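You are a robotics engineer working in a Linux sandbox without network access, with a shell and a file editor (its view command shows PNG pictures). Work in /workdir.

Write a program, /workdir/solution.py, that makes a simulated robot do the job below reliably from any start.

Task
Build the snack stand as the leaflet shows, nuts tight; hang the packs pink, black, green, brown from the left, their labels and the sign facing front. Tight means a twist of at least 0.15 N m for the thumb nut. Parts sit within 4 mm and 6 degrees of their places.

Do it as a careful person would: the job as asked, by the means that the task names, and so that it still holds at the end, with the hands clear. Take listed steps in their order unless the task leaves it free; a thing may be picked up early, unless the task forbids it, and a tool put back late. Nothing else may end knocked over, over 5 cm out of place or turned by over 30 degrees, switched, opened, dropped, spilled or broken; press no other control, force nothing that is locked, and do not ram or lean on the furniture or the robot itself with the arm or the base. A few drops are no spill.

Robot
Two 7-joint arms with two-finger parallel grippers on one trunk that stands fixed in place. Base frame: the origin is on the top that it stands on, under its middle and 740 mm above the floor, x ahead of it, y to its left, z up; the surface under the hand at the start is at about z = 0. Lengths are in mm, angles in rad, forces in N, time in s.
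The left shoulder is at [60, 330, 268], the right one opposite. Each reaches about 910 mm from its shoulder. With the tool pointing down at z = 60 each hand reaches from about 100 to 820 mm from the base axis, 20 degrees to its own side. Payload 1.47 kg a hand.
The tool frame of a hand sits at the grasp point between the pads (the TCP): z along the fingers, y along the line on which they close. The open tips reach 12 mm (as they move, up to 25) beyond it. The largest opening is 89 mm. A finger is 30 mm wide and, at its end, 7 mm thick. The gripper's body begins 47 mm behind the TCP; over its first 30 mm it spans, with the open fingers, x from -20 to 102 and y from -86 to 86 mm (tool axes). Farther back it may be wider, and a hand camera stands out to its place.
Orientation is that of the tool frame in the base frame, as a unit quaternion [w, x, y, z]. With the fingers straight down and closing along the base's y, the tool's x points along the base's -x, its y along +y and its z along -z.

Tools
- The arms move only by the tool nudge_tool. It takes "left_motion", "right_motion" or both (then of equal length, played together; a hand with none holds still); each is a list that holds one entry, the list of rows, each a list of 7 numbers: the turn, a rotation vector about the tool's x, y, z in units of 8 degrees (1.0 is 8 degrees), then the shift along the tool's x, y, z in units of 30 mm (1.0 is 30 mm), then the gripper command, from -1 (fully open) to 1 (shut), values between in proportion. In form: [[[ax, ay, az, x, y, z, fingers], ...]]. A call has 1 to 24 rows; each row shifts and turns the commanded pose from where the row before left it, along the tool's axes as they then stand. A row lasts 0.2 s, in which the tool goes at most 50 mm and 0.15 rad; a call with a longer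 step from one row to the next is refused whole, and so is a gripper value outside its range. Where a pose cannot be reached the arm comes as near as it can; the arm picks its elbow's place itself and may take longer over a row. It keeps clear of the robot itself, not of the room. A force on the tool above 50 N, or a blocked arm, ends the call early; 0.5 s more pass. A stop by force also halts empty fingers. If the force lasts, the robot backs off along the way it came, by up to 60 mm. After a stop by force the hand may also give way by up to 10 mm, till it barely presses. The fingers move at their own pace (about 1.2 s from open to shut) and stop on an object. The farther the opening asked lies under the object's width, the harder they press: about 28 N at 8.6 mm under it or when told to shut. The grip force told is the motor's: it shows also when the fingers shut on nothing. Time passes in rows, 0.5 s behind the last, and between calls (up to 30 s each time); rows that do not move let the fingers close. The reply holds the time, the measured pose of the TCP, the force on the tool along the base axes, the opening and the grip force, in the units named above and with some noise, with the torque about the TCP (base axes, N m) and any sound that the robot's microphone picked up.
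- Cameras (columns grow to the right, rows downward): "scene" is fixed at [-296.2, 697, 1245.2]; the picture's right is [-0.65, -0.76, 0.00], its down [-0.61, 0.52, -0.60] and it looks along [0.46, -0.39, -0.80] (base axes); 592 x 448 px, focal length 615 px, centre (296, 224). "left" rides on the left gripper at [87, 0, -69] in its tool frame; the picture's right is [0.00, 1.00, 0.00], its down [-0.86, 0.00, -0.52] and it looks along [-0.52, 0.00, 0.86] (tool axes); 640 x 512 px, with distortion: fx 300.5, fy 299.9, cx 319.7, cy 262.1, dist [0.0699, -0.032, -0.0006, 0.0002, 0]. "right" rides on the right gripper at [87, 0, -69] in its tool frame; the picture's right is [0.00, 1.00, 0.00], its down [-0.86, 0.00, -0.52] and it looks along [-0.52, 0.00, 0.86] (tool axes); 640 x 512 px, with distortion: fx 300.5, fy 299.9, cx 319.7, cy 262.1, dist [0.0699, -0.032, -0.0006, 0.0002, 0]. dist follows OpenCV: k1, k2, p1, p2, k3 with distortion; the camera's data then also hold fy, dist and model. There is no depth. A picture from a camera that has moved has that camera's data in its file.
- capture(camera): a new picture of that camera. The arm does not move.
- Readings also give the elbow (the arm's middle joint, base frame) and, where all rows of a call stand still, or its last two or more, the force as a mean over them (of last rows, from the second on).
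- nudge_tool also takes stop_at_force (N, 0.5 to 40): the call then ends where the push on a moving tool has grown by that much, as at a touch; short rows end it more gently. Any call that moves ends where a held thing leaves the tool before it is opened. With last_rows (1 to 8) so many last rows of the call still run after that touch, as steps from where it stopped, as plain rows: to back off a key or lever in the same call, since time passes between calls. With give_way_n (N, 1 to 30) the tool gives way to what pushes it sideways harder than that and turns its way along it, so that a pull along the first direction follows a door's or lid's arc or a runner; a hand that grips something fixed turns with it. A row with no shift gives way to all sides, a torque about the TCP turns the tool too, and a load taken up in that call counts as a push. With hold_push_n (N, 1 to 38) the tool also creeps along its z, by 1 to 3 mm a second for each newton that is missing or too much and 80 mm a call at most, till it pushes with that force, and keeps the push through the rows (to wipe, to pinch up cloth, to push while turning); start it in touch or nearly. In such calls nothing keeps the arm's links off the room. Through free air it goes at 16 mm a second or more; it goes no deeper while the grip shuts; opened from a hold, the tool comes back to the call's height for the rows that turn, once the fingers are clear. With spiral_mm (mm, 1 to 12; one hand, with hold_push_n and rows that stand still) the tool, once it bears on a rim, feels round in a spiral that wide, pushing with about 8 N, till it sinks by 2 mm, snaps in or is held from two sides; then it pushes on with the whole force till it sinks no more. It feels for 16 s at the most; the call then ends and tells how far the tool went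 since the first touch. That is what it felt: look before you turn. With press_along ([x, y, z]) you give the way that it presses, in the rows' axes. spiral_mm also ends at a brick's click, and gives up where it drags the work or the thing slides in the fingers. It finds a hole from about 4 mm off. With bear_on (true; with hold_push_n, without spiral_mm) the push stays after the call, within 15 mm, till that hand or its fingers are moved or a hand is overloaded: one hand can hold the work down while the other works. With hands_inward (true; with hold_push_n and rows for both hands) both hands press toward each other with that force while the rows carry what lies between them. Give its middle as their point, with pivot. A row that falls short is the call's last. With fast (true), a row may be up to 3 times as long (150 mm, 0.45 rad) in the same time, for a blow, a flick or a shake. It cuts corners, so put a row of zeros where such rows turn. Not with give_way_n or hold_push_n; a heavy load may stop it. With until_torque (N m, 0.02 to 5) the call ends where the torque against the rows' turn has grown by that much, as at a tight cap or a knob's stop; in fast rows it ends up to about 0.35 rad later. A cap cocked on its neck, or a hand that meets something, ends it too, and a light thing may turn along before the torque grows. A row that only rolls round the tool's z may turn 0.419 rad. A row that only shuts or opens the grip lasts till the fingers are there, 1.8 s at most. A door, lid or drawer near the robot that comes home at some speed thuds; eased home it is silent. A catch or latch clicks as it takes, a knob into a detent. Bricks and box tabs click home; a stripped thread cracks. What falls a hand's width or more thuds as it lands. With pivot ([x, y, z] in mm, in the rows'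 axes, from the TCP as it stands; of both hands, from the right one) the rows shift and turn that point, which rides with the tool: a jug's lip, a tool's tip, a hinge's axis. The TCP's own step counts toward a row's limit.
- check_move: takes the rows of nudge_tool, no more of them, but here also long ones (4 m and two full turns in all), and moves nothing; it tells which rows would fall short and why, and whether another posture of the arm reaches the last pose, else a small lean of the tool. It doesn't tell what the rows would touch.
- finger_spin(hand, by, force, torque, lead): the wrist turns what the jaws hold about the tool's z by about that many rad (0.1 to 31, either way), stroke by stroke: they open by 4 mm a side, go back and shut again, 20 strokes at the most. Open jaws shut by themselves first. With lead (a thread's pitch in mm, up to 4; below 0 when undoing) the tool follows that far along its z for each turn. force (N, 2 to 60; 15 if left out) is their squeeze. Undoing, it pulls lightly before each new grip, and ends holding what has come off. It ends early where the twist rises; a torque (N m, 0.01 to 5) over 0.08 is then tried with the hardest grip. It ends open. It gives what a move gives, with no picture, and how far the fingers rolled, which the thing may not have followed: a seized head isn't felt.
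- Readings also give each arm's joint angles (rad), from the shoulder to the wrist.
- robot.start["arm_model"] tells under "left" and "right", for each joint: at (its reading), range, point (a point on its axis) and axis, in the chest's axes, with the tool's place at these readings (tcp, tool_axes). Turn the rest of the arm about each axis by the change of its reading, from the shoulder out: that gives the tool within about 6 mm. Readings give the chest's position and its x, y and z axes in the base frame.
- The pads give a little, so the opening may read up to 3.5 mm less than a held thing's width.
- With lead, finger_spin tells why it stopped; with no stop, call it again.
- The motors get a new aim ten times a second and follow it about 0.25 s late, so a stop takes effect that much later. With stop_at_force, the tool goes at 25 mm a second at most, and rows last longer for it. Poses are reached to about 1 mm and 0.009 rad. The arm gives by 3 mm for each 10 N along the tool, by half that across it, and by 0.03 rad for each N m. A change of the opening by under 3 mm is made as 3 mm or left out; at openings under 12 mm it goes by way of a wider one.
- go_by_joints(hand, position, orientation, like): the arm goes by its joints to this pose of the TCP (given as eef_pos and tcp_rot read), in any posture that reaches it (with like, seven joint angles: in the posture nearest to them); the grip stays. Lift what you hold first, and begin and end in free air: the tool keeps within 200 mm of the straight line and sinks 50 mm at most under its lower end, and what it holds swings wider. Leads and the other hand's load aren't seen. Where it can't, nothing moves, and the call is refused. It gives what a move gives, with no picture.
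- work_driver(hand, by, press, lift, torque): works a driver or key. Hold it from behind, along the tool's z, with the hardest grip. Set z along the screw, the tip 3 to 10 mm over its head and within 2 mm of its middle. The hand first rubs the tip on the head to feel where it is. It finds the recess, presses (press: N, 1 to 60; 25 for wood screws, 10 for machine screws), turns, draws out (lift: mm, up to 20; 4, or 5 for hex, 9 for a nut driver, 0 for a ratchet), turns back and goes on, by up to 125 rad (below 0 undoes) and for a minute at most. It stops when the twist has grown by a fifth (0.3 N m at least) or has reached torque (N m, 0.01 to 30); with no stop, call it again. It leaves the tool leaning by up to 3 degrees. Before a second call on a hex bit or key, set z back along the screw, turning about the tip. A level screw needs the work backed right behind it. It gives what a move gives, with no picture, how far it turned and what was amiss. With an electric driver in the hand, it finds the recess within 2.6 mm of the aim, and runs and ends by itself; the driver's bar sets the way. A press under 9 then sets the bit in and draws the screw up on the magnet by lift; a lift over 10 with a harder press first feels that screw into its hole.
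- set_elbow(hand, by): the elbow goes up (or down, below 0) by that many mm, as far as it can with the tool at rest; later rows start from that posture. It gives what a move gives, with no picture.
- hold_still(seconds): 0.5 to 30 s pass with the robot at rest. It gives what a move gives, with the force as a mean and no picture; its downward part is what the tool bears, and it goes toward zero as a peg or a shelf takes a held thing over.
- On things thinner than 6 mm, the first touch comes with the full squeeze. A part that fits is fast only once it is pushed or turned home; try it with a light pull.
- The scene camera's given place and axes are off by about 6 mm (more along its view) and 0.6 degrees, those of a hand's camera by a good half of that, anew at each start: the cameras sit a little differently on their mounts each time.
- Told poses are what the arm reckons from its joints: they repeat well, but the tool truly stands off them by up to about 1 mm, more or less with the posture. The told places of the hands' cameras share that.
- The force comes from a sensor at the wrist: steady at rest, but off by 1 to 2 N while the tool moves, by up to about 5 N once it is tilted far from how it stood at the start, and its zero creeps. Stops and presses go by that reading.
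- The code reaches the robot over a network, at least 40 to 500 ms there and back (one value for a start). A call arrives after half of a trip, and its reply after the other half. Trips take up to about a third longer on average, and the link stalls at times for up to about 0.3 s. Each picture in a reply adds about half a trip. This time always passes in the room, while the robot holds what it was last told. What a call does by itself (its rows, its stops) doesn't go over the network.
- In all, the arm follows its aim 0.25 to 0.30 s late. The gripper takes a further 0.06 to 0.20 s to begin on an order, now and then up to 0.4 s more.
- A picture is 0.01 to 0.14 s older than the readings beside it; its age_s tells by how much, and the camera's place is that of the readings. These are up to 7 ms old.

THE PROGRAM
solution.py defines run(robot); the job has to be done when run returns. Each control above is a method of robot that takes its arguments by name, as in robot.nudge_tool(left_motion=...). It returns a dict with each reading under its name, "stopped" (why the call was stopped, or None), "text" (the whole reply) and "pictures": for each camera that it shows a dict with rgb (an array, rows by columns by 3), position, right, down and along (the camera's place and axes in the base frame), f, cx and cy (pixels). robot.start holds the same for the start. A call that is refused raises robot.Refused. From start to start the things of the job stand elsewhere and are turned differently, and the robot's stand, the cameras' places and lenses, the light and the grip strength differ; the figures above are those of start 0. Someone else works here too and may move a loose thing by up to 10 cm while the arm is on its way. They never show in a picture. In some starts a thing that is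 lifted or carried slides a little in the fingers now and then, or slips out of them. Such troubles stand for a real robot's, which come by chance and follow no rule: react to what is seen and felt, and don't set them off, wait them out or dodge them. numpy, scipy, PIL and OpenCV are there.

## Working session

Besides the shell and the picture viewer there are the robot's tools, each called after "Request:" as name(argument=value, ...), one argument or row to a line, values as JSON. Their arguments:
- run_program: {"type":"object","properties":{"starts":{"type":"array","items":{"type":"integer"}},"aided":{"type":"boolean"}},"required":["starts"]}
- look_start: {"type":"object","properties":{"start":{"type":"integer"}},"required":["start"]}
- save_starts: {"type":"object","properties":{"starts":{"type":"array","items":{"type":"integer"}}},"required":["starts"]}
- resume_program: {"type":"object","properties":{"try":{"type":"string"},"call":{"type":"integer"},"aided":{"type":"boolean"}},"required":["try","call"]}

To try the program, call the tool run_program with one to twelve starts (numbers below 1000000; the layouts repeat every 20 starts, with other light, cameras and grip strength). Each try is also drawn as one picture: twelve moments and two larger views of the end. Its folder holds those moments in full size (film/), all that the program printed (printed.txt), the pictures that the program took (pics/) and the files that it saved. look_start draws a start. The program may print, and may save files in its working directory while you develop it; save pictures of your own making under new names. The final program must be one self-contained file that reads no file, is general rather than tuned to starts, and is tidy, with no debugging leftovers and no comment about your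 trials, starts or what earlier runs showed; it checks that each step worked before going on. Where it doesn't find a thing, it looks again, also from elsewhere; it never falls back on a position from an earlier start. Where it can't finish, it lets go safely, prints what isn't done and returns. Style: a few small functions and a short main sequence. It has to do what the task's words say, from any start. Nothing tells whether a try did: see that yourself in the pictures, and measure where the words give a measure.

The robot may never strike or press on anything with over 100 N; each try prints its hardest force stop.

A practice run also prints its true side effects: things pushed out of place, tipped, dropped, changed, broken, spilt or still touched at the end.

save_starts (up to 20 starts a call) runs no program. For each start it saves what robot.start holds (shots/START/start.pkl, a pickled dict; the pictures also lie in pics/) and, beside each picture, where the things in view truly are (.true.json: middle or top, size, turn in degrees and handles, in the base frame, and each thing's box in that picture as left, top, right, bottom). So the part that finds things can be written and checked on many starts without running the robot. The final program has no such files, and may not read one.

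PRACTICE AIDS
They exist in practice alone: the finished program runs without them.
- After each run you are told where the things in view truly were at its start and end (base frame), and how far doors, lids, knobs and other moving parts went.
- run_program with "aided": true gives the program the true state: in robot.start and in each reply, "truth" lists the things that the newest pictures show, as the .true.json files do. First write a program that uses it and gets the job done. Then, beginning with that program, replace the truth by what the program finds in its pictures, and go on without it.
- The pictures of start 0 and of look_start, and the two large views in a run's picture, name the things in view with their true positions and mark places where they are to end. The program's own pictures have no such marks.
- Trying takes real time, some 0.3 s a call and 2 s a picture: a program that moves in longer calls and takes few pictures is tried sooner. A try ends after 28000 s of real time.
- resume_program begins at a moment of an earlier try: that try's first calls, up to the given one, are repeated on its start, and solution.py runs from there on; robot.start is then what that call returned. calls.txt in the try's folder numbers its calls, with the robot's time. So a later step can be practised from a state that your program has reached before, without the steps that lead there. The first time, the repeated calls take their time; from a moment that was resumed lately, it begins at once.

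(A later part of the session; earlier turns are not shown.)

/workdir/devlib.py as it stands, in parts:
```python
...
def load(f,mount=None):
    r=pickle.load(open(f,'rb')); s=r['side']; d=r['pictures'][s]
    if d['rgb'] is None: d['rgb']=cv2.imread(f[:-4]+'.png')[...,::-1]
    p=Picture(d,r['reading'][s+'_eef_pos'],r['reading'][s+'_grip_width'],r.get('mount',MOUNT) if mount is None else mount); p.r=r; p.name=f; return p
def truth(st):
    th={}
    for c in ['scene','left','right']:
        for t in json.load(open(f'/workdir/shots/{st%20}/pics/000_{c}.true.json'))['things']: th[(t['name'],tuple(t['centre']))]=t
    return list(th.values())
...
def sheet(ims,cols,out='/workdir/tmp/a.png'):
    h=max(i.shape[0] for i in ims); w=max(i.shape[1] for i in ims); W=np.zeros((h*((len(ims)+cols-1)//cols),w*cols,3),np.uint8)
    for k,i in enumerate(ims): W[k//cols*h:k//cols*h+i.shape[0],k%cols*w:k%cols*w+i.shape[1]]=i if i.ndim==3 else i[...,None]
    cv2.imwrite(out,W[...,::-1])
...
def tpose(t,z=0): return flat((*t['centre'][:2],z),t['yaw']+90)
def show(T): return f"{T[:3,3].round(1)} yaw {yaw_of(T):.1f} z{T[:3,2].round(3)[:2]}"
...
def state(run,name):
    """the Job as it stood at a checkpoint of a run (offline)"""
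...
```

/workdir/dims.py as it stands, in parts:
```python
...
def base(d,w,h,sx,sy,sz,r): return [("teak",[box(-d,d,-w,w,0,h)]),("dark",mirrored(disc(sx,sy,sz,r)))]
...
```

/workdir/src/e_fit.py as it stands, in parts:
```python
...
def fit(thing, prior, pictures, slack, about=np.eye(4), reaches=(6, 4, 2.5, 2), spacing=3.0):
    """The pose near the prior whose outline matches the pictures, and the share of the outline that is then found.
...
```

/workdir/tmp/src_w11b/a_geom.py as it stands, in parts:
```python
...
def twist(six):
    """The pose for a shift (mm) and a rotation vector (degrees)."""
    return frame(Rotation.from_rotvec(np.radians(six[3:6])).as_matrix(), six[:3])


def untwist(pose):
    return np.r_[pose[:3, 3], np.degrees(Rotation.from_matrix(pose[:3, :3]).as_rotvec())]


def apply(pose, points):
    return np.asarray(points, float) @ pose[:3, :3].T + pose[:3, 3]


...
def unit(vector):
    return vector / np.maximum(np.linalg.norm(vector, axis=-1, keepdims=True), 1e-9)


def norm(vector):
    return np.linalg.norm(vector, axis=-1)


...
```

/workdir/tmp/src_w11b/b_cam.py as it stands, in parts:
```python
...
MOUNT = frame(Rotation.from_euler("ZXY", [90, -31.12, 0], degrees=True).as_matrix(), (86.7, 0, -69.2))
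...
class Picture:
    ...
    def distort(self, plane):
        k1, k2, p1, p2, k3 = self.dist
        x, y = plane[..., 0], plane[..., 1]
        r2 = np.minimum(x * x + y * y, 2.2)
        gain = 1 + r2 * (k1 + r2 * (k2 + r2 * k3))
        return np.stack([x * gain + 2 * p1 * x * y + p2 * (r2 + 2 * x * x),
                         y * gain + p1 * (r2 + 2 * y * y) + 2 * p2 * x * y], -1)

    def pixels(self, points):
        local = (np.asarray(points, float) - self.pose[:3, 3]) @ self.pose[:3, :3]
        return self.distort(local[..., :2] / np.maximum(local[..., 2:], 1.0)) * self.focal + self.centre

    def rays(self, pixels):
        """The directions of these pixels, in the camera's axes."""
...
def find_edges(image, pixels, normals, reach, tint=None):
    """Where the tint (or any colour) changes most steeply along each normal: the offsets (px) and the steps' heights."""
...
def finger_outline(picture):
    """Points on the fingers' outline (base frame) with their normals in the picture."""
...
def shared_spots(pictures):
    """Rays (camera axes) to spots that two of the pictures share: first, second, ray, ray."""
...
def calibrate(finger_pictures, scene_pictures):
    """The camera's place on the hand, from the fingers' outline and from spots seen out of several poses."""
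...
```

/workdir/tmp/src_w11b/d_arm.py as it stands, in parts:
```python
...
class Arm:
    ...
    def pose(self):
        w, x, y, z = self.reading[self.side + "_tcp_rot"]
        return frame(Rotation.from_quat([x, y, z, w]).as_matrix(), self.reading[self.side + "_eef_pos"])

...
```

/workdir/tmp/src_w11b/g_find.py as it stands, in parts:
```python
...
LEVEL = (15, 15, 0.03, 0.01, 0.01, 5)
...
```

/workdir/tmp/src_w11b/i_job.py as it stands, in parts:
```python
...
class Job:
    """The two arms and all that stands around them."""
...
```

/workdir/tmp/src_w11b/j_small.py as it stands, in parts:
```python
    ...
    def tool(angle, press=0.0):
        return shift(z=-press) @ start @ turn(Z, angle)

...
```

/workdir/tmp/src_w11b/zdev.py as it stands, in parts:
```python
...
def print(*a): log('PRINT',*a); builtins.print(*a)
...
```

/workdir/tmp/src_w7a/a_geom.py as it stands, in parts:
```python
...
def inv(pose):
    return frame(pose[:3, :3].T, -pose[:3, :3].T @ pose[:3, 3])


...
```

```bash
cd /workdir; cat src/d_arm.py; cat src/a_geom.py
```

```text
# ---------------------------------------------------------------- moving the arms

class Failed(Exception):
    """A step did not work out."""


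class Arm:
    """One arm with its gripper and its camera."""

    def __init__(self, robot, side, reading, room):
        self.robot, self.side, self.reading, self.room = robot, side, reading, room
        self.chain = Chain(reading["arm_model"][side], frame(np.array(reading["chest axes"]).T, reading["chest position"]))
        self.aim, self.asked = self.pose, self.width
        self.mount, self.other, self.narrowest = MOUNT, None, -np.inf

    @property
    def pose(self):
        w, x, y, z = self.reading[self.side + "_tcp_rot"]
        return frame(Rotation.from_quat([x, y, z, w]).as_matrix(), self.reading[self.side + "_eef_pos"])

    @property
    def here(self):
        """The pose as measured in place and as asked in turn: the wrist's small error of turn outlasts straight moves."""
        return frame(self.aim[:3, :3], self.pose[:3, 3])

    @property
    def joints(self):
        return np.array(self.reading[self.side + "_joint angles"])

    @property
    def width(self):
        return self.reading[self.side + "_grip_width"]

    @property
    def force(self):
        return np.array(self.reading[self.side + "_ft_force"])

    @property
    def torque(self):
        return np.array(self.reading[self.side + "_wrist_torque"])

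    def call(self, control, **arguments):
        """Runs a control of the robot and tells why it stopped, if it did."""
        self.reading.update(getattr(self.robot, control)(**arguments))
        return self.reading["stopped"]

    def feel(self):
        """Notices when the hand has lost what it held."""
        if self.width < self.narrowest:
            self.narrowest = -np.inf
            for thing in (thing for thing in self.room if self in thing.grips):
                thing.rest = thing.pose
                del thing.grips[self]
            raise Failed(f"it slipped from the {self.side} hand")

    def capture(self):
        screens = [(thing, thing.pose, thing.solids) for thing in self.room if thing.pose is not None and thing.shape[0][0]]
        screens.append((None, self.other.pose, finger_solids(self.other.width)))
        data = self.robot.capture(camera=self.side)["pictures"][self.side]
        return Picture(data, self.pose[:3, 3], self.width, self.mount, screens)

    def move(self, pose, step=30.0, **options):
        return move({self: pose}, step, **options)

    def grip(self, opening):
        play({self: [(self.aim, opening)]})

    def balls(self):
        """The hand and what it holds, in the tool frame."""
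        return np.vstack([placed(thing.grips[self], thing.balls()) for thing in self.room if self in thing.grips]
                         + [hand_balls(self.width)])

    def gaps(self, joints):
        """The clearance of each posture to the room, the other arm and the arm's own column and shoulder."""
        balls = self.chain.balls(joints, self.balls())
        other = self.other.chain.balls(self.other.joints[None], self.other.balls())[0]
        other = other[(other[:, 3] > 5) | (np.arange(len(other)) % 5 == 0)]
        housing = norm(balls[:, WRIST:, :3] - balls[:, :1, :3]) - balls[:, WRIST:, 3] - balls[:, :1, 3] - 16
        return np.min([clearance(self.room, balls[:, 1:]).min(1), housing.min(1), apart(balls[:, WRIST:], self.chain.column),
                       apart(balls, np.vstack([other + (0, 0, 0, 15), self.other.chain.column]))], 0)

    def choices(self, pose, then=(), least_slack=0.04):
        """Postures for the pose, best first, from which the straight moves to the next poses work too."""
        start = joints = self.chain.postures(pose)
        if not len(start):
            return start
        good, slack = self.gaps(start) > 3, self.chain.slack(start)
        for before, after in zip((pose, *then), then):
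            for point in between(before, after, stages(before, after, 30.0)):
                joints, reached = self.chain.solve(point, joints)
                slack, good = np.minimum(slack, self.chain.slack(joints)), good & reached
            good &= clearance(self.room, self.chain.balls(joints, np.zeros((0, 4)))[:, 1:]).min(1) > 3
        cost = (np.abs(start[:, 2]) + 0.3 * np.abs(start[:, 4]) + 0.25 * np.abs(start - self.joints).sum(1)
                + 8 * np.maximum(0, 0.3 - slack))
        order = np.argsort(cost)
        return start[order[(good & (slack > least_slack))[order]]]

    def is_clear(self, start, end, margin, upright):
        """Whether the straight way in joint space is free, and keeps the tool's lean where that is asked."""
        way = np.linspace(start, end, int(np.abs(end - start).max() / 0.05) + 3)
        tools = self.chain.forward(way)[0]
        leans = np.degrees(np.arccos(np.clip(-tools[:, 2, 2], -1, 1)))
        if upright and leans.max() > leans[[0, -1]].max() + 20:
            return False
        from_ends = np.minimum(norm(tools[:, :3, 3] - tools[0, :3, 3]), norm(tools[:, :3, 3] - tools[-1, :3, 3]))
        needed = np.minimum(margin, self.gaps(way[[0, -1]]).min() - 1.5 + 0.15 * from_ends)
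        return all((self.gaps(way[k::4]) >= needed[k::4]).all() for k in (2, 0, 1, 3) if k < len(way))

    def raised(self, joints):
        """Some free postures like this one with the hand higher."""
        pose, found = self.chain.forward(joints[None])[0][0], []
        for height in range(60, 301, 60):
            (joints,), (reached,) = self.chain.solve(shift(z=height) @ pose, [joints])
            if not reached or self.chain.slack(joints) < 0.02:
                break
            found += [joints] if self.gaps(joints[None])[0] > 5 else []
        return found

    def route(self, goal, margin, upright):
        """Postures that lead to the goal through free air, or None. Ways are grown from both ends till two of them meet."""
        def clear(start, end):
            return self.is_clear(start, end, margin, upright)

        outward = [[self.joints]] + [[self.joints, up] for up in self.raised(self.joints) if clear(self.joints, up)]
        inward = [[goal]] + [[up, goal] for up in self.raised(goal) if clear(up, goal)]
        for i, j in sorted(np.ndindex(len(outward), len(inward)), key=sum):
            if clear(outward[i][-1], inward[j][0]):
                return outward[i][1:] + inward[j]
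        dice = np.random.default_rng(0)
        for spread in np.linspace(0.2, 1, 200):
            first, last = (ways[dice.integers(len(ways))] for ways in (outward, inward))
            via = first[-1] + dice.uniform() * (last[0] - first[-1])
            pose = frame(at=dice.normal(0, 110 * spread, 3)) @ self.chain.forward(via[None])[0][0]
            (via,), (reached,) = self.chain.solve(pose, [via + dice.normal(0, 0.4 * spread, 7)])
            if reached and self.chain.slack(via) > 0.1 and self.gaps(via[None])[0] > margin:
                there, onward = clear(first[-1], via), clear(via, last[0])
                if there and onward:
                    return first[1:] + [via] + last
                outward += [first + [via]] * there
                inward += [[via] + last] * onward
        return None

    def swing(self, goal, pose=None):
        """Goes to a posture by the joints, in legs short enough for the robot to accept them."""
        start = self.joints
        tools, span = self.chain.forward(np.linspace(start, goal, 9))[0], np.abs(goal - start).max()
        bulge = tools[:, :3, 3] - np.linspace(tools[0, :3, 3], tools[-1, :3, 3], 9)
        if pose is None and span < 0.03:
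            return
        if norm(bulge).max() < 130 and tools[:, 2, 3].min() > tools[[0, -1], 2, 3].min() - 30:
            end = tools[-1] if pose is None else pose
            x, y, z, w = map(float, Rotation.from_matrix(end[:3, :3]).as_quat())
            try:
                stopped = self.call("go_by_joints", hand=self.side, position=end[:3, 3].tolist(),
                                    orientation=[w, x, y, z], like=goal.tolist())
            except self.robot.Refused:
                if span < 0.25:
                    raise
            else:
                self.aim = self.pose if stopped else end
                if stopped:
                    raise Failed(stopped)
                return self.feel()
        self.swing((start + goal) / 2)
        self.swing(goal, pose)

    def travel(self, pose, then=(), upright=False):
        """Goes to the pose through free air, in a posture that suits the moves after it. Tells whether it could."""
        for goal in self.choices(pose, then)[:5]:
            legs = self.route(goal, 15.0, upright)
            if legs:
                try:
                    for leg in legs[:-1]:
                        self.swing(leg)
                    self.swing(goal, pose)
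                    return True
                except self.robot.Refused:
                    continue
        return False


def nearest_on(way, pose):
    """The pose on a way of straight pieces that is nearest to this one."""
    found = []
    for start, end in zip(way, way[1:]):
        piece, got = (np.r_[other[:3, 3] - start[:3, 3], untwist(inv(start) @ other)[3:]] for other in (end, pose))
        piece *= np.clip(piece @ got / max(piece @ piece, 1e-6), 0 if found else -20, 1)
        found.append((norm(got - piece), frame(at=piece[:3]) @ start @ twist(np.r_[0, 0, 0, piece[3:]])))
    return min(found, key=lambda entry: entry[0])[1]


def play(motions, **options):
    """Plays each arm's (pose, opening) steps as rows, together. Tells why they stopped, where the options ask for a stop."""
    leader = next(iter(motions))
    for first in range(0, len(motions[leader]), 24):
        ways, rows = {}, {}
        for arm, steps in motions.items():
            poses, openings = zip(*steps[first:first + 24])
            ways[arm], arm.asked = (arm.aim, *poses), openings[-1]
            changes = np.array([untwist(inv(before) @ after) for before, after in zip(ways[arm], poses)])
            fingers = 1 - np.array(openings) / 44.5
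            rows[arm.side + "_motion"] = [np.c_[changes[:, 3:] / 8, changes[:, :3] / 30, fingers].tolist()]
        stopped = leader.call("nudge_tool", **rows, **options)
        for arm, way in ways.items():
            arm.aim = nearest_on(way, arm.pose) if stopped else way[-1]
            off = untwist(inv(arm.aim) @ arm.pose)
            if norm(off[:3]) > 2.5 + 0.5 * norm(arm.force) or norm(off[3:]) > 1.5 + 3 * norm(arm.torque):
                note("re-based", off)
                arm.aim = arm.pose
        for arm in ways:
            arm.feel()
        if stopped and not options:
            raise Failed(stopped)
        if stopped:
            return stopped
    return None


def move(goals, step=30.0, **options):
    """Moves hands straight to their goals, together."""
    count = max(stages(arm.aim, goal, step) for arm, goal in goals.items())
    return play({arm: [(pose, arm.asked) for pose in between(arm.aim, goal, count)] for arm, goal in goals.items()}, **options)


def viewing(target, distance, yaw, lean=0.0, above=15.0):
    """The tool pose whose camera sees the target clear of the fingers, along a ray that leans so far from the plumb."""
    pose = pointing((0, 0, 0), yaw, 31.1 - above - lean)
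    ray = flat((0, 0, 0), yaw)[:3, :3] @ (np.sin(np.radians(lean)), 0, -np.cos(np.radians(lean)))
    return frame(pose[:3, :3], np.asarray(target) - distance * ray - apply(pose, MOUNT[:3, 3]))
"""Builds the snack stand: posts, rail, thumb nuts, hooks, packs and sign.

The hand cameras find each part by fitting its outline to the pictures. The arms travel by their joints through free
air and come to a part in straight moves that stop at a touch. Each step is checked, and done again after a mishap.
"""
import contextlib
import itertools

import cv2
import numpy as np
from numpy.linalg import inv
from scipy.optimize import least_squares
from scipy.spatial import ConvexHull
from scipy.spatial.distance import cdist
from scipy.spatial.transform import Rotation

X, Y, Z = np.eye(3)


# ---------------------------------------------------------------- poses (4 x 4, mm)

def frame(rot=np.eye(3), at=(0, 0, 0)):
    pose = np.eye(4)
    pose[:3, :3], pose[:3, 3] = rot, at
    return pose


def shift(x=0.0, y=0.0, z=0.0):
    return frame(at=(x, y, z))


def turn(axis, degrees):
    return frame(Rotation.from_rotvec(np.radians(degrees) * np.asarray(axis, float)).as_matrix())


def twist(six):
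    """The pose for a shift (mm) and a rotation vector (degrees)."""
    return frame(Rotation.from_rotvec(np.radians(six[3:6])).as_matrix(), six[:3])


def untwist(pose):
    return np.r_[pose[:3, 3], np.degrees(Rotation.from_matrix(pose[:3, :3]).as_rotvec())]


def apply(pose, points):
    return np.asarray(points, float) @ pose[:3, :3].T + pose[:3, 3]


def flat(at, yaw=0.0):
    return frame(at=at) @ turn(Z, yaw)


def yaw_of(pose):
    return np.degrees(np.arctan2(pose[1, 0], pose[0, 0]))


def unit(vector):
    return vector / np.maximum(np.linalg.norm(vector, axis=-1, keepdims=True), 1e-9)


def norm(vector):
    return np.linalg.norm(vector, axis=-1)


def wrap(degrees):
    return (degrees + 180) % 360 - 180


DOWN = turn(Y, 180)


def pointing(at, yaw=0.0, pitch=0.0, roll=0.0):
    """A tool pose. At 0, 0, 0 it points down, with its camera on the robot's side."""
    return flat(at, yaw) @ DOWN @ turn(Y, pitch) @ turn(X, roll)
```

```bash
cd /workdir; cat > tmp/c1.py <<'EOF'
from devlib import *
import devlib as D
for run in sorted(glob.glob('/workdir/runs/03[467]_start*'))[int(sys.argv[1])::2]:
    for k in 'lr':
        fs=sorted(glob.glob(run+f'/0[0-4]?{k}.pkl'))
        P=[]
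        for f in fs:
            p=load(f,MOUNT); P.append(p)
            if p.opening<20: break
        if len(P)<3: continue
        sc=P[:-1]; sp=shared_spots(sc)
        m=calibrate([sc[-1],P[-1]],sc)
        cnt=[int(((sp[:,0]==i)&(sp[:,1]==j)).sum()) for i,j in itertools.combinations(range(len(sc)),2)]
        print(run[-12:],k,len(sc),cnt,untwist(inv(MOUNT)@m),flush=True)
EOF
./py tmp/c1.py 0 > tmp/c1a.txt & ./py tmp/c1.py 1 > tmp/c1b.txt; wait; sort tmp/c1a.txt tmp/c1b.txt
```

```text
034_start181 l 3 [151, 263, 186] [ 3.79  1.19 -0.66  0.01 -0.33  0.07]
034_start181 r 3 [14, 34, 54] [-4.23 -0.5   0.15 -0.5  -0.12 -0.3 ]
034_start183 l 3 [153, 285, 189] [ 2.08 -1.85  7.04  0.11 -0.26 -0.08]
034_start183 r 3 [13, 24, 43] [ 2.9  -5.07 -7.13 -0.21 -0.08 -0.02]
034_start184 l 3 [128, 290, 171] [-1.12  0.28 -1.03  0.05  0.11  0.17]
034_start184 r 3 [19, 24, 50] [-2.81  0.04 -3.66  0.03 -0.08 -0.2 ]
034_start185 l 3 [128, 167, 186] [ 3.44 -1.55 -3.94 -0.18  0.01  0.17]
034_start185 r 3 [4, 16, 40] [-0.29  2.42 -3.65 -0.15 -0.23  0.04]
034_start189 l 3 [119, 218, 150] [ 2.33  2.51 -1.81  0.06  0.04 -0.1 ]
034_start189 r 3 [14, 28, 44] [ 0.35 -0.59 -4.05 -0.18 -0.23 -0.15]
034_start190 l 3 [113, 194, 80] [-2.13 -0.03  1.69 -0.25 -0.09  0.18]
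034_start190 r 3 [10, 13, 48] [-0.98  2.35  0.06 -0.3   0.28 -0.07]
034_start193 l 3 [73, 83, 106] [-0.1  -0.01 -0.55  0.12  0.23  0.01]
034_start193 r 3 [9, 18, 49] [ 2.   -0.36 -5.75 -0.75  0.2  -0.01]
034_start194 l 3 [143, 344, 192] [-0.14 -4.96  1.8  -0.17 -0.3   0.  ]
034_start194 r 3 [10, 20, 37] [-3.09 -1.07  2.35  0.13  0.41  0.03]
034_start195 l 3 [107, 216, 198] [ 1.57  0.5  -3.41  0.05  0.    0.01]
034_start195 r 3 [13, 27, 33] [-3.79 -2.07 -5.29 -0.44  0.19 -0.1 ]
034_start196 l 3 [115, 244, 119] [ 2.57  1.67 -4.01  0.09  0.09 -0.11]
034_start196 r 3 [11, 17, 53] [ 1.66 -4.72  4.22 -0.08 -0.03 -0.02]
034_start198 l 3 [85, 224, 10] [-2.34  1.87  5.57 -0.06  0.08  0.31]
034_start198 r 3 [14, 28, 34] [ 1.21 -0.52  6.63  0.17  0.09 -0.3 ]
034_start199 l 3 [125, 157, 154] [-1.39  0.79  3.29  0.03 -0.14  0.1 ]
034_start199 r 3 [7, 21, 38] [-1.11 -1.95  4.85 -0.36 -0.26 -0.14]
036_start200 l 3 [77, 123, 105] [-0.24 -3.28 -2.58  0.03  0.31  0.05]
036_start200 r 3 [7, 19, 34] [ 0.88  0.65  2.39  0.1  -0.11  0.16]
036_start201 l 3 [116, 263, 168] [ 0.98 -1.31  5.21 -0.2  -0.15  0.29]
036_start201 r 3 [13, 26, 36] [-1.4  -1.14 -3.79  0.17  0.48  0.21]
036_start204 l 3 [87, 184, 104] [ 0.03 -2.26  2.52  0.03 -0.04  0.24]
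036_start204 r 3 [16, 22, 49] [-3.27 -0.72 -8.26 -0.22  0.41 -0.02]
036_start205 l 3 [69, 111, 129] [-0.98 -0.19 -0.47 -0.23 -0.35 -0.17]
036_start205 r 3 [16, 17, 40] [-0.25 -0.79 -1.13 -0.03  0.07  0.4 ]
036_start207 l 3 [107, 228, 178] [ 3.27 -2.96 -0.95  0.05 -0.11  0.53]
036_start207 r 3 [14, 17, 46] [-2.6  -3.52 -3.92 -0.26  0.03 -0.23]
036_start209 l 3 [93, 165, 120] [ 4.55  0.96 -0.94 -0.06  0.02  0.06]
036_start209 r 3 [18, 18, 48] [ 0.89 -2.01 -0.09  0.23  0.22 -0.05]
036_start210 l 3 [117, 265, 196] [-0.99 -4.82  0.23  0.02 -0.11  0.13]
036_start210 r 3 [8, 22, 42] [ 0.5   3.68  3.41 -0.13  0.16  0.13]
036_start212 l 3 [98, 237, 112] [-0.65 -0.02  6.53 -0.27  0.5  -0.01]
036_start212 r 3 [16, 29, 55] [ 0.85 -1.58  6.24 -0.14  0.08  0.06]
036_start213 l 3 [94, 110, 130] [ 2.16  0.14  2.47 -0.   -0.17  0.18]
036_start213 r 3 [8, 16, 29] [-1.38  2.61  2.57 -0.14  0.02 -0.01]
036_start214 l 3 [152, 368, 200] [ 0.18 -5.01  6.24  0.07 -0.17  0.2 ]
036_start214 r 3 [20, 29, 41] [-0.13  0.21  7.41  0.13  0.07  0.02]
036_start217 l 3 [80, 152, 85] [ 0.87 -0.78  0.06 -0.18 -0.18  0.42]
036_start217 r 3 [15, 26, 46] [-1.68  0.86 -2.17 -0.02 -0.01 -0.24]
036_start219 l 3 [84, 120, 50] [-1.35  2.72 -6.6  -0.36  0.23 -0.15]
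036_start219 r 3 [9, 24, 42] [-2.84 -1.83  9.69 -0.37 -0.22 -0.08]
037_start202 l 3 [88, 194, 132] [-1.09 -5.07  8.22  0.24  0.24  0.27]
037_start202 r 3 [11, 20, 54] [ 3.81 -1.48  6.55 -0.12  0.12 -0.01]
037_start203 l 3 [111, 228, 147] [ 0.49  2.91  0.31  0.04 -0.01  0.28]
037_start203 r 3 [18, 20, 53] [ 0.29  0.   -3.97  0.56 -0.34  0.19]
037_start206 l 3 [95, 178, 127] [ 1.89  2.51 -4.4  -0.25  0.03  0.27]
037_start206 r 3 [5, 11, 45] [-2.71  1.77  3.85 -0.27  0.18  0.03]
037_start208 l 3 [153, 339, 193] [-1.68  1.25 -6.01  0.08  0.29 -0.01]
037_start208 r 3 [9, 21, 36] [ 3.77 -3.34  5.24  0.15 -0.17 -0.01]
037_start211 l 3 [100, 195, 158] [-1.13 -3.08  0.36  0.07  0.29  0.28]
037_start211 r 3 [17, 16, 59] [ 1.67 -4.76  0.22 -0.11  0.22  0.28]
037_start215 l 3 [90, 134, 136] [ 1.5  -1.4   1.27 -0.15 -0.1   0.05]
037_start215 r 3 [16, 23, 40] [-1.27 -0.88  3.7   0.07  0.47 -0.09]
037_start216 l 3 [102, 221, 116] [-2.63 -0.11 -8.18 -0.33  0.11 -0.08]
037_start216 r 3 [11, 23, 44] [ 1.28  1.02 -4.08 -0.19  0.23 -0.09]
037_start218 l 3 [92, 256, 136] [ 1.02 -0.06  1.29  0.01 -0.08 -0.08]
037_start218 r 3 [2, 21, 40] [-3.66 -1.71 -1.18  0.03  0.2   0.2 ]
037_start221 l 3 [106, 233, 135] [-1.38 -1.22  0.99 -0.27 -0.23  0.33]
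037_start221 r 3 [13, 19, 32] [-0.02  1.21 -1.02  0.29  0.37 -0.14]
037_start225 l 3 [99, 143, 138] [ 1.67 -1.21 -1.98 -0.33  0.07 -0.19]
037_start225 r 3 [8, 26, 43] [ 0.19 -0.75  0.88 -0.02  0.2   0.12]
037_start229 l 3 [101, 200, 169] [-3.58 -0.11  1.6  -0.22  0.87 -0.16]
037_start229 r 3 [12, 20, 43] [ 0.33 -2.71  0.44 -0.15 -0.12 -0.27]
037_start234 l 3 [115, 250, 148] [-1.11 -3.23  0.51  0.02 -0.02 -0.07]
037_start234 r 3 [8, 19, 59] [ 1.04  0.5  -5.53 -0.35  0.23 -0.48]
```

```bash
cd /workdir; cat > tmp/c2.py <<'EOF'
from devlib import *
import devlib as D
for st in sys.argv[1:]:
    run=glob.glob(f'/workdir/runs/03[467]_start{st}')[0]
    for k in 'r':
        fs=sorted(glob.glob(run+f'/[0-9][0-9][0-9]{k}.pkl'))
        P=[load(f,MOUNT) for f in fs]
        print([(p.name[-8:-4],round(p.opening),round(p.pose[2,3])) for p in P])
        far=[p for p in P if p.pose[2,3]>330 and p.opening>50]
        for name,sc in (('3',P[:3]),('5',P[:3]+P[4:6]),('all',far[:14])):
            m=calibrate([P[2],P[3]],sc) if P[2] in sc else None
            print(st,name,len(sc),len(shared_spots(sc)),untwist(inv(MOUNT)@m))
EOF
./py tmp/c2.py 203 221 211
```

```text
[('014r', 89, 470), ('016r', 89, 470), ('018r', 89, 470), ('020r', 14, 470), ('024r', 88, 344), ('026r', 88, 344), ('076r', 14, 169), ('085r', 6, 324), ('095r', 20, 344), ('186r', 36, 330), ('217r', 32, 343), ('374r', 20, 269), ('396r', 89, 470), ('398r', 89, 470), ('400r', 89, 470), ('403r', 89, 345), ('405r', 89, 344), ('409r', 20, 270), ('438r', 20, 269), ('470r', 20, 269), ('506r', 20, 270), ('550r', 14, 216), ('559r', 4, 384), ('591r', 4, 383), ('650r', 4, 390), ('666r', 4, 419), ('698r', 89, 470), ('701r', 89, 471), ('703r', 89, 470), ('717r', 14, 215), ('726r', 4, 386), ('737r', 4, 386), ('748r', 20, 414)]
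203 3 3 98 [ 0.29  0.   -3.97  0.56 -0.34  0.19]
203 5 5 115 [ 0.14  0.07 -4.    0.6  -0.27  0.19]
203 all 13 783 [-0.44  0.28 -4.09  0.69 -0.04  0.04]
[('014r', 89, 470), ('016r', 89, 470), ('018r', 89, 470), ('020r', 14, 470), ('024r', 89, 344), ('026r', 89, 345), ('082r', 89, 470), ('089r', 14, 397), ('096r', 6, 322), ('106r', 20, 350), ('195r', 36, 330), ('230r', 32, 344), ('393r', 20, 267), ('417r', 20, 261), ('441r', 20, 265), ('474r', 20, 267), ('511r', 14, 215), ('520r', 4, 385), ('534r', 20, 410)]
221 3 3 64 [-0.02  1.21 -1.02  0.29  0.37 -0.14]
221 5 5 77 [ 0.13  1.18 -1.02  0.27  0.3  -0.14]
221 all 6 82 [ 0.15  1.18 -1.02  0.27  0.29 -0.14]
[('014r', 89, 470), ('016r', 89, 470), ('018r', 89, 470), ('020r', 14, 470), ('026r', 88, 344), ('028r', 88, 344), ('079r', 14, 169), ('088r', 6, 322), ('098r', 20, 348), ('193r', 36, 328), ('248r', 32, 344), ('405r', 20, 268), ('428r', 20, 267), ('451r', 20, 269), ('481r', 20, 267), ('518r', 14, 216), ('527r', 4, 385), ('538r', 20, 411)]
211 3 3 96 [ 1.67 -4.76  0.22 -0.11  0.22  0.28]
211 5 5 118 [ 1.56 -4.75  0.21 -0.1   0.27  0.27]
211 all 5 118 [ 1.56 -4.75  0.21 -0.11  0.27  0.27]
```

```bash
cd /workdir; cat > tmp/c3.py <<'EOF'
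from devlib import *
run='/workdir/runs/037_start203'
ims=[]
s=state('037_start203','s0')
for n in ('014r','016r','018r','020r'):
    p=load(f'{run}/{n}.pkl',s.right.mount); im=p.rgb.copy()
    pts,nn=finger_outline(p)
    for u,v in p.pixels(pts): cv2.circle(im,(int(u*4),int(v*4)),4,(0,255,0),-1,cv2.LINE_AA,2)
    ims.append(im)
sheet(ims,2)
EOF
./py tmp/c3.py
```

```text
(no output)
```

View /workdir/tmp/a.png

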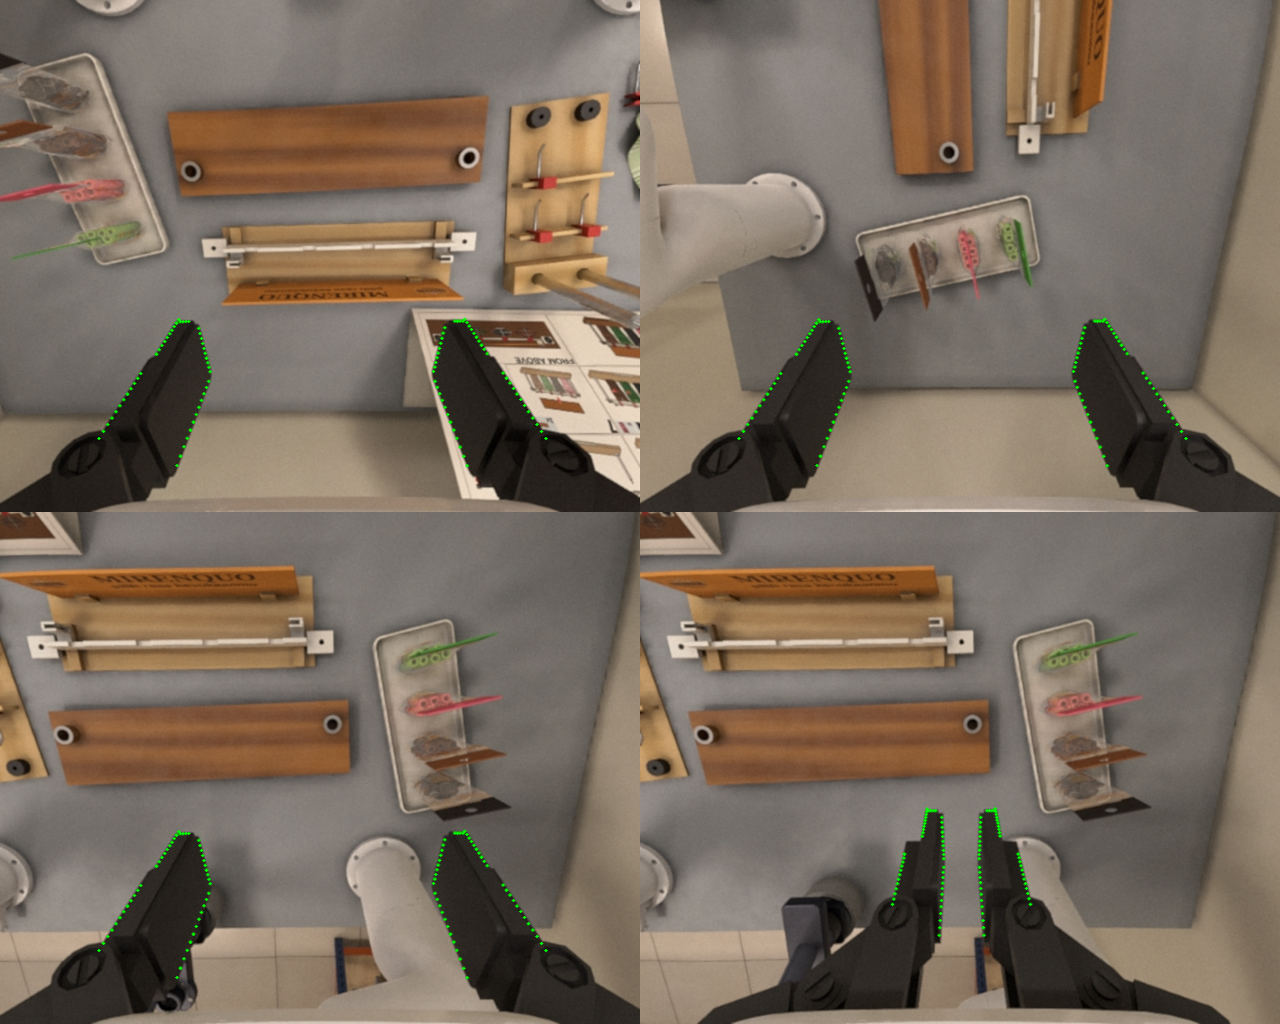

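```bash
cd /workdir; cat > tmp/c4.py <<'EOF'
from devlib import *
import devlib as D
for st in sys.argv[1:]:
    name=glob.glob(f'/workdir/runs/03[467]_start{st}')[0].split('/')[-1]; run='/workdir/runs/'+name
    s=state(name,'s0'); job=Job(D._R)
    T=[x for x in truth(int(st)) if 'stand base' in x['name']][0]; B=tpose(T); print(st,'true',show(B),'survey',show(s.base.rest))
    for f in sorted(glob.glob(run+'/0[0-2]??.pkl')):
        p=load(f,getattr(s,'left' if f[-5]=='l' else 'right').mount)
        pose,sc=fit(job.base,B,[p],LEVEL,reaches=(10,6,4,2.5,2))
        d=p.r['pictures'][p.r['side']]
        print(f[-8:-4],untwist(inv(B)@pose),round(sc,2),'aim-told',untwist(inv(p.r['aim'])@p.tool),d['f'],d['cx'],d['cy'],d.get('age_s'), np.round(apply(inv(p.tool),d['position']),1))
EOF
./py tmp/c4.py 203 221 211
```

```text
203 true [285. -51.   0.] yaw 2.0 z[0. 0.] survey [283.9 -51.1  -0. ] yaw 1.9 z[0. 0.]
003l [ 0.31  0.06 -0.    0.   -0.    0.39] 0.95 aim-told [-0.19  0.46  0.23  0.04 -0.21  0.1 ] 300.5 319.7 262.1 0.044 [ 86.3  -0.2 -68.7]
005l [ 0.43 -0.07 -0.   -0.   -0.    0.36] 0.91 aim-told [-0.56  0.61  0.12 -0.15  0.15  0.02] 300.5 319.7 262.1 0.032 [ 86.8  -0.5 -68.6]
007l [ 0.08 -0.1  -0.    0.   -0.    0.4 ] 0.92 aim-told [-0.27  0.3  -0.11  0.01  0.09  0.03] 300.5 319.7 262.1 0.028 [ 87.    0.5 -68.4]
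009l [ 0.32  0.16 -0.    0.   -0.    0.39] 0.9 aim-told [-0.01  0.5   0.07  0.02  0.08  0.05] 300.5 319.7 262.1 0.047 [ 86.7   0.4 -68.4]
014r [-2.49 -0.67 -0.   -0.    0.    0.34] 0.95 aim-told [ 0.04 -0.3  -0.12  0.04 -0.1  -0.02] 300.5 319.7 262.1 0.029 [ 86.   -0.6 -69.6]
016r [-2.13  3.99  0.    0.    0.    0.35] 0.91 aim-told [-0.31 -0.5  -0.33  0.01  0.04  0.04] 300.5 319.7 262.1 0.024 [ 86.    0.4 -69.1]
018r [-2.59  5.47  0.    0.   -0.    0.4 ] 0.89 aim-told [-0.08  0.   -0.05  0.02 -0.06  0.02] 300.5 319.7 262.1 0.041 [ 87.3   0.9 -69. ]
020r [-2.52  5.23  0.    0.   -0.    0.41] 0.89 aim-told [ 0.14  0.2  -0.09  0.03 -0.09 -0.  ] 300.5 319.7 262.1 0.05 [ 87.1   0.8 -68.9]
024r [-0.6   5.42 -0.    0.   -0.    0.34] 0.77 aim-told [ 0.51  0.04  0.38  0.03 -0.02 -0.12] 300.5 319.7 262.1 0.045 [ 86.9   0.9 -69.6]
026r [ 4.67  3.39 -0.    0.   -0.    0.16] 0.63 aim-told [ 0.53 -0.09  0.59  0.13  0.13 -0.04] 300.5 319.7 262.1 0.032 [ 86.5  -0.8 -69.1]
029l [ 0.44  0.21 -0.   -0.   -0.    0.32] 0.85 aim-told [-0.55 -0.03  0.49 -0.16 -0.1  -0.01] 300.5 319.7 262.1 0.03 [ 87.    0.4 -68.6]
221 true [234. -68.   0.] yaw 2.0 z[0. 0.] survey [232.5 -68.6  -0. ] yaw 1.4 z[-0.  0.]
003l [-1.35 -0.41 -0.   -0.   -0.   -0.47] 0.93 aim-told [ 0.5   0.35 -0.1   0.06 -0.18 -0.04] 300.5 319.7 262.1 0.033 [ 86.6  -0.1 -68.4]
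005l [-1.07 -0.35 -0.   -0.   -0.   -0.33] 0.87 aim-told [-0.12  0.28  0.56  0.08 -0.11 -0.09] 300.5 319.7 262.1 0.031 [ 86.4   0.5 -68.9]
007l [-1.74 -0.76  0.   -0.    0.   -0.43] 0.9 aim-told [ 0.17  0.1  -0.19 -0.03  0.1   0.16] 300.5 319.7 262.1 0.016 [ 86.3  -0.1 -68.3]
009l [-1.71 -0.62 -0.   -0.   -0.   -0.52] 0.87 aim-told [ 0.21  0.1   0.03  0.07  0.06 -0.2 ] 300.5 319.7 262.1 0.037 [ 86.1  -0.4 -68.6]
014r [-1.14 -0.82  0.    0.   -0.   -0.53] 0.93 aim-told [-0.2   0.4   0.02 -0.13 -0.02 -0.29] 300.5 319.7 262.1 0.042 [ 87.3   0.5 -69. ]
016r [-1.62 -2.69 -0.    0.   -0.   -0.66] 0.91 aim-told [ 0.59  0.4   0.14  0.19  0.12 -0.11] 300.5 319.7 262.1 0.04 [ 87.2  -0.4 -68.9]
018r [-1.56 -4.28 -0.   -0.   -0.   -0.8 ] 0.92 aim-told [ 0.03  0.   -0.44 -0.12 -0.11 -0.1 ] 300.5 319.7 262.1 0.026 [ 86.2  -0.5 -69.1]
020r [-1.56 -4.32 -0.   -0.   -0.   -0.82] 0.92 aim-told [-0.02  0.   -0.25 -0.12 -0.11 -0.11] 300.5 319.7 262.1 0.034 [ 86.2  -0.6 -69.2]
024r [-2.1  -2.93 -0.    0.   -0.   -0.65] 0.85 aim-told [ 0.    0.25  0.6   0.05 -0.06 -0.  ] 300.5 319.7 262.1 0.018 [ 86.1  -0.7 -69.5]
026r [-2.26  0.64 -0.    0.    0.   -0.66] 0.52 aim-told [ 0.14 -0.21 -0.33 -0.07 -0.   -0.11] 300.5 319.7 262.1 0.037 [ 86.8   0.9 -69. ]
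029l [-0.6  -0.44 -0.   -0.   -0.   -0.45] 0.8 aim-told [-0.32  0.08  0.87  0.1   0.01  0.12] 300.5 319.7 262.1 0.044 [ 86.4  -0.3 -69. ]
211 true [221. -70.   0.] yaw -1.0 z[0. 0.] survey [221.8 -69.6   0. ] yaw -1.0 z[-0. -0.]
003l [ 0.46  0.05 -0.   -0.   -0.   -0.1 ] 0.93 aim-told [-0.02  0.24 -0.45 -0.19 -0.25  0.01] 300.5 319.7 262.1 0.024 [ 86.   -0.3 -68.7]
005l [ 0.3   0.76 -0.   -0.   -0.    0.01] 0.86 aim-told [-0.5  -0.09 -0.28  0.12 -0.06 -0.03] 300.5 319.7 262.1 0.033 [ 87.8   0.1 -68.1]
007l [-0.17 -0.5  -0.   -0.   -0.   -0.11] 0.89 aim-told [-0.2   0.    0.02 -0.22 -0.01  0.06] 300.5 319.7 262.1 0.033 [ 86.7   0.7 -68.2]
009l [ 0.   -0.49 -0.   -0.   -0.   -0.16] 0.83 aim-told [-0.04  0.    0.17 -0.22 -0.03  0.07] 300.5 319.7 262.1 0.021 [ 86.5   0.6 -68.4]
014r [ 0.92  0.83  0.    0.   -0.   -0.04] 0.94 aim-told [-0.08 -0.4  -0.05 -0.12 -0.01  0.02] 300.5 319.7 262.1 0.02 [ 86.9  -0.3 -69.4]
016r [ 1.34 -0.06 -0.    0.   -0.   -0.08] 0.91 aim-told [ 0.24 -0.1  -0.07 -0.12  0.32 -0.06] 300.5 319.7 262.1 0.029 [ 85.9  -0.6 -68.8]
018r [ 1.18  3.21  0.    0.   -0.    0.09] 0.86 aim-told [-0.01  0.2   0.07 -0.01  0.05 -0.31] 300.5 319.7 262.1 0.031 [ 86.1   0.8 -69.2]
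020r [ 1.23  2.89  0.    0.   -0.    0.08] 0.86 aim-told [ 0.15  0.3   0.22 -0.14  0.03  0.06] 300.5 319.7 262.1 0.026 [ 85.9   0.6 -69.2]
026r [ 2.42  5.7  -0.    0.   -0.    0.09] 0.77 aim-told [ 0.37 -0.26  0.33  0.22  0.01 -0.04] 300.5 319.7 262.1 0.028 [ 86.4   0.7 -69. ]
028r [ 1.9   0.55 -0.    0.   -0.   -0.08] 0.76 aim-told [ 0.1  -0.44  0.12 -0.26 -0.02 -0.13] 300.5 319.7 262.1 0.046 [ 87.1  -0.5 -69.3]
```

```bash
cd /workdir; cat > tmp/c5.py <<'EOF'
from devlib import *
import devlib as D
# lens test: add focal scale (and centre, k1) to the calibration with many pictures
def cal2(fp,sp,free):
    spots=shared_spots(sp); first,second=spots[:,0].astype(int),spots[:,1].astype(int)
    tools=np.array([p.tool for p in sp]); f0=sp[0].focal.copy()
    pa=sp[0].distort(spots[:,2:4]/spots[:,4:5])*f0+sp[0].centre; pb=sp[0].distort(spots[:,5:7]/spots[:,7:8])*f0+sp[0].centre
    m0=calibrate(fp,sp); e0=np.r_[untwist(inv(MOUNT)@m0),0,0,0,0,0]
    c0=sp[0].centre.copy(); d0=sp[0].dist.copy()
    def setall(e):
        for p in fp+sp:
            p.pose=p.tool@MOUNT@twist(e); p.focal=f0*(1+e[7]/100); p.centre=c0+e[8:10]; p.dist=d0+np.r_[e[10]/100,0,0,0,0]
    outl=[finger_outline(p) for p in fp]; tg=[]
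    for p,(pts,n) in zip(fp,outl):
        o,s=find_edges(p.even,p.pixels(pts),n,2,(-1.5,)*3); tg.append((p.pixels(pts)+o[:,None]*n,np.clip(s,0,1)))
    def mis(e,parts=False):
        setall(e)
        ed=[(((p.pixels(pts)-t)*n).sum(1)+e[6])*w for p,(pts,n),(t,w) in zip(fp,outl,tg)]
        poses=tools@MOUNT@twist(e)
        a=np.einsum("nij,nj->ni",poses[first,:3,:3],sp[0].rays(pa)); b=np.einsum("nij,nj->ni",poses[second,:3,:3],sp[0].rays(pb))
        gap=unit(poses[first,:3,3]-poses[second,:3,3]+1e-9)
        sk=(np.cross(a,b)*gap).sum(1)/np.hypot(norm(np.cross(a,gap)),norm(np.cross(b,gap)))
        if parts: return np.median(np.abs(np.concatenate(ed))),np.median(np.abs(300*sk))
        return np.concatenate(ed+[300*sk,e/np.r_[20,20,20,2,2,2,3,free]])
    r=least_squares(mis,e0,loss='cauchy',f_scale=.5); out=(r.x,r.cost,mis(r.x,True)); setall(r.x)
    return out
for st in sys.argv[1:]:
    run=glob.glob(f'/workdir/runs/03[467]_start{st}')[0]; job=Job(D._R)
    T=[x for x in truth(int(st)) if 'stand base' in x['name']][0]; B=tpose(T)
    for k in 'lr':
      for free in ([1e-3]*4,[5,1e-3,1e-3,1e-3],[5,10,10,5]):
        P=[load(f,MOUNT) for f in sorted(glob.glob(run+f'/0[0-2][0-9]{k}.pkl'))]
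        sp=P[:3]+P[4:6]*(k=='r')
        x,c,m=cal2([P[2],P[3]],sp,free)
        print(st,k,x,round(c,1),np.round(m,2),[untwist(inv(B)@fit(job.base,B,[p],LEVEL,reaches=(10,6,4,2.5,2))[0])[:2].round(1).tolist() for p in sp[:3]])
EOF
./py tmp/c5.py 203 221 211 206
```

```text
203 l [ 0.49  2.9   0.31  0.04 -0.01  0.28  1.54  0.   -0.   -0.   -0.  ] 27.4 [0.08 0.15] [[0.3, 0.1], [0.4, -0.1], [0.1, -0.1]]
203 l [ 0.5   2.93  0.11  0.05 -0.02  0.28  1.54  0.19 -0.   -0.    0.  ] 27.3 [0.09 0.15] [[0.4, 0.1], [0.5, 0.2], [0.2, 0.4]]
203 l [ 0.44  2.91 -0.04  0.14 -0.06  0.26  1.56  0.19 -0.38 -0.49  0.3 ] 26.7 [0.07 0.14] [[0.4, 0.2], [0.6, 0.1], [0.5, 0.2]]
203 r [ 0.12  0.04 -3.99  0.58 -0.26  0.18  1.32  0.    0.    0.    0.  ] 24.0 [0.16 0.58] [[-2.6, -0.1], [-1.8, 4.1], [-2.5, 4.9]]
203 r [ 0.07  0.21 -4.73  0.66 -0.23  0.18  1.33  0.65  0.    0.    0.  ] 23.9 [0.16 0.59] [[-2.4, -0.0], [-1.6, 3.8], [-2.3, 4.0]]
203 r [ 0.07  0.43 -5.85  0.8  -0.27  0.19  1.37  1.21 -0.2  -0.02  1.38] 22.5 [0.14 0.52] [[-2.3, -2.0], [-1.3, 3.8], [-1.7, 3.7]]
221 l [-1.38 -1.22  0.99 -0.27 -0.23  0.33  1.61  0.   -0.   -0.   -0.  ] 29.8 [0.14 0.17] [[-1.3, -0.4], [-1.1, -0.4], [-1.7, -0.8]]
221 l [-1.4  -1.16  0.52 -0.24 -0.23  0.32  1.64  0.45 -0.   -0.    0.  ] 29.1 [0.16 0.16] [[-0.9, -0.2], [-0.8, 0.3], [-1.2, 0.3]]
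221 l [-1.46 -1.22  0.66 -0.23 -0.29  0.3   1.63  0.31 -0.5  -0.21 -0.04] 28.2 [0.14 0.14] [[-1.1, -0.2], [-0.9, 0.1], [-1.1, -0.3]]
221 r [ 0.14  1.18 -1.02  0.27  0.29 -0.14  1.57 -0.   -0.    0.   -0.  ] 17.7 [0.18 0.61] [[-1.0, -1.4], [-2.1, -2.8], [-1.7, -3.6]]
221 r [ 0.12  1.05 -0.48  0.21  0.3  -0.14  1.55 -0.48 -0.    0.   -0.  ] 17.5 [0.18 0.6 ] [[-1.2, -1.6], [-2.2, -2.7], [-2.1, -3.1]]
221 r [-0.07  1.17 -0.15 -0.02  0.17 -0.19  1.52 -0.52 -1.18  1.41 -0.54] 16.7 [0.17 0.49] [[-1.2, -1.7], [-2.1, -2.6], [-2.1, -2.6]]
211 l [-1.13 -3.08  0.36  0.07  0.29  0.28  1.55  0.   -0.   -0.    0.  ] 28.8 [0.12 0.17] [[0.5, 0.0], [0.3, 0.8], [-0.2, -0.5]]
211 l [-1.14 -3.05  0.14  0.08  0.29  0.28  1.56  0.21 -0.    0.    0.  ] 28.7 [0.13 0.17] [[0.6, 0.1], [0.4, 1.1], [0.1, 0.1]]
211 l [-1.2  -2.82 -0.85  0.09  0.24  0.25  1.59  0.95 -0.37  0.69  0.63] 27.1 [0.1  0.16] [[1.7, 0.8], [1.8, 2.1], [1.2, 1.6]]
211 r [ 1.58 -4.76  0.22 -0.11  0.26  0.27  1.32 -0.    0.    0.    0.  ] 17.4 [0.18 0.4 ] [[0.9, 1.0], [1.4, -0.1], [1.2, 3.1]]
211 r [ 1.57 -4.85  0.63 -0.16  0.26  0.27  1.3  -0.37  0.    0.    0.  ] 17.3 [0.17 0.39] [[0.7, 0.9], [1.2, -0.0], [0.8, 1.1]]
211 r [ 1.75 -4.86  0.02 -0.14  0.21  0.31  1.31 -0.19  0.08  0.08  1.1 ] 16.0 [0.16 0.34] [[1.4, 0.9], [1.8, -0.1], [1.2, 2.4]]
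206 l [ 1.89  2.5  -4.4  -0.25  0.03  0.27  1.47  0.   -0.   -0.    0.  ] 28.0 [0.11 0.17] [[0.4, 0.3], [-0.5, -1.6], [-0.3, -1.5]]
206 l [ 1.89  2.53 -4.59 -0.24  0.03  0.27  1.48  0.17 -0.    0.    0.  ] 28.0 [0.12 0.16] [[0.6, 0.4], [-0.3, -1.4], [-0.1, -1.3]]
206 l [ 1.85  2.61 -4.83 -0.25 -0.02  0.26  1.48  0.36 -0.4   0.27  0.14] 27.5 [0.11 0.15] [[0.9, 0.8], [0.2, -1.3], [0.3, -0.6]]
206 r [-2.68  1.75  3.85 -0.28  0.17  0.03  1.6   0.   -0.    0.    0.  ] 17.2 [0.14 0.47] [[-0.1, -0.1], [1.1, 2.1], [0.7, -1.4]]
206 r [-2.68  1.76  3.82 -0.27  0.17  0.03  1.6   0.03 -0.    0.    0.  ] 17.2 [0.14 0.47] [[-0.1, -0.2], [1.1, 2.0], [0.7, -1.5]]
206 r [-2.65  1.86  3.23 -0.39  0.13  0.02  1.6   0.38 -0.14  1.02  0.85] 16.4 [0.1  0.45] [[0.9, -0.9], [1.6, 1.4], [1.0, -1.4]]
```

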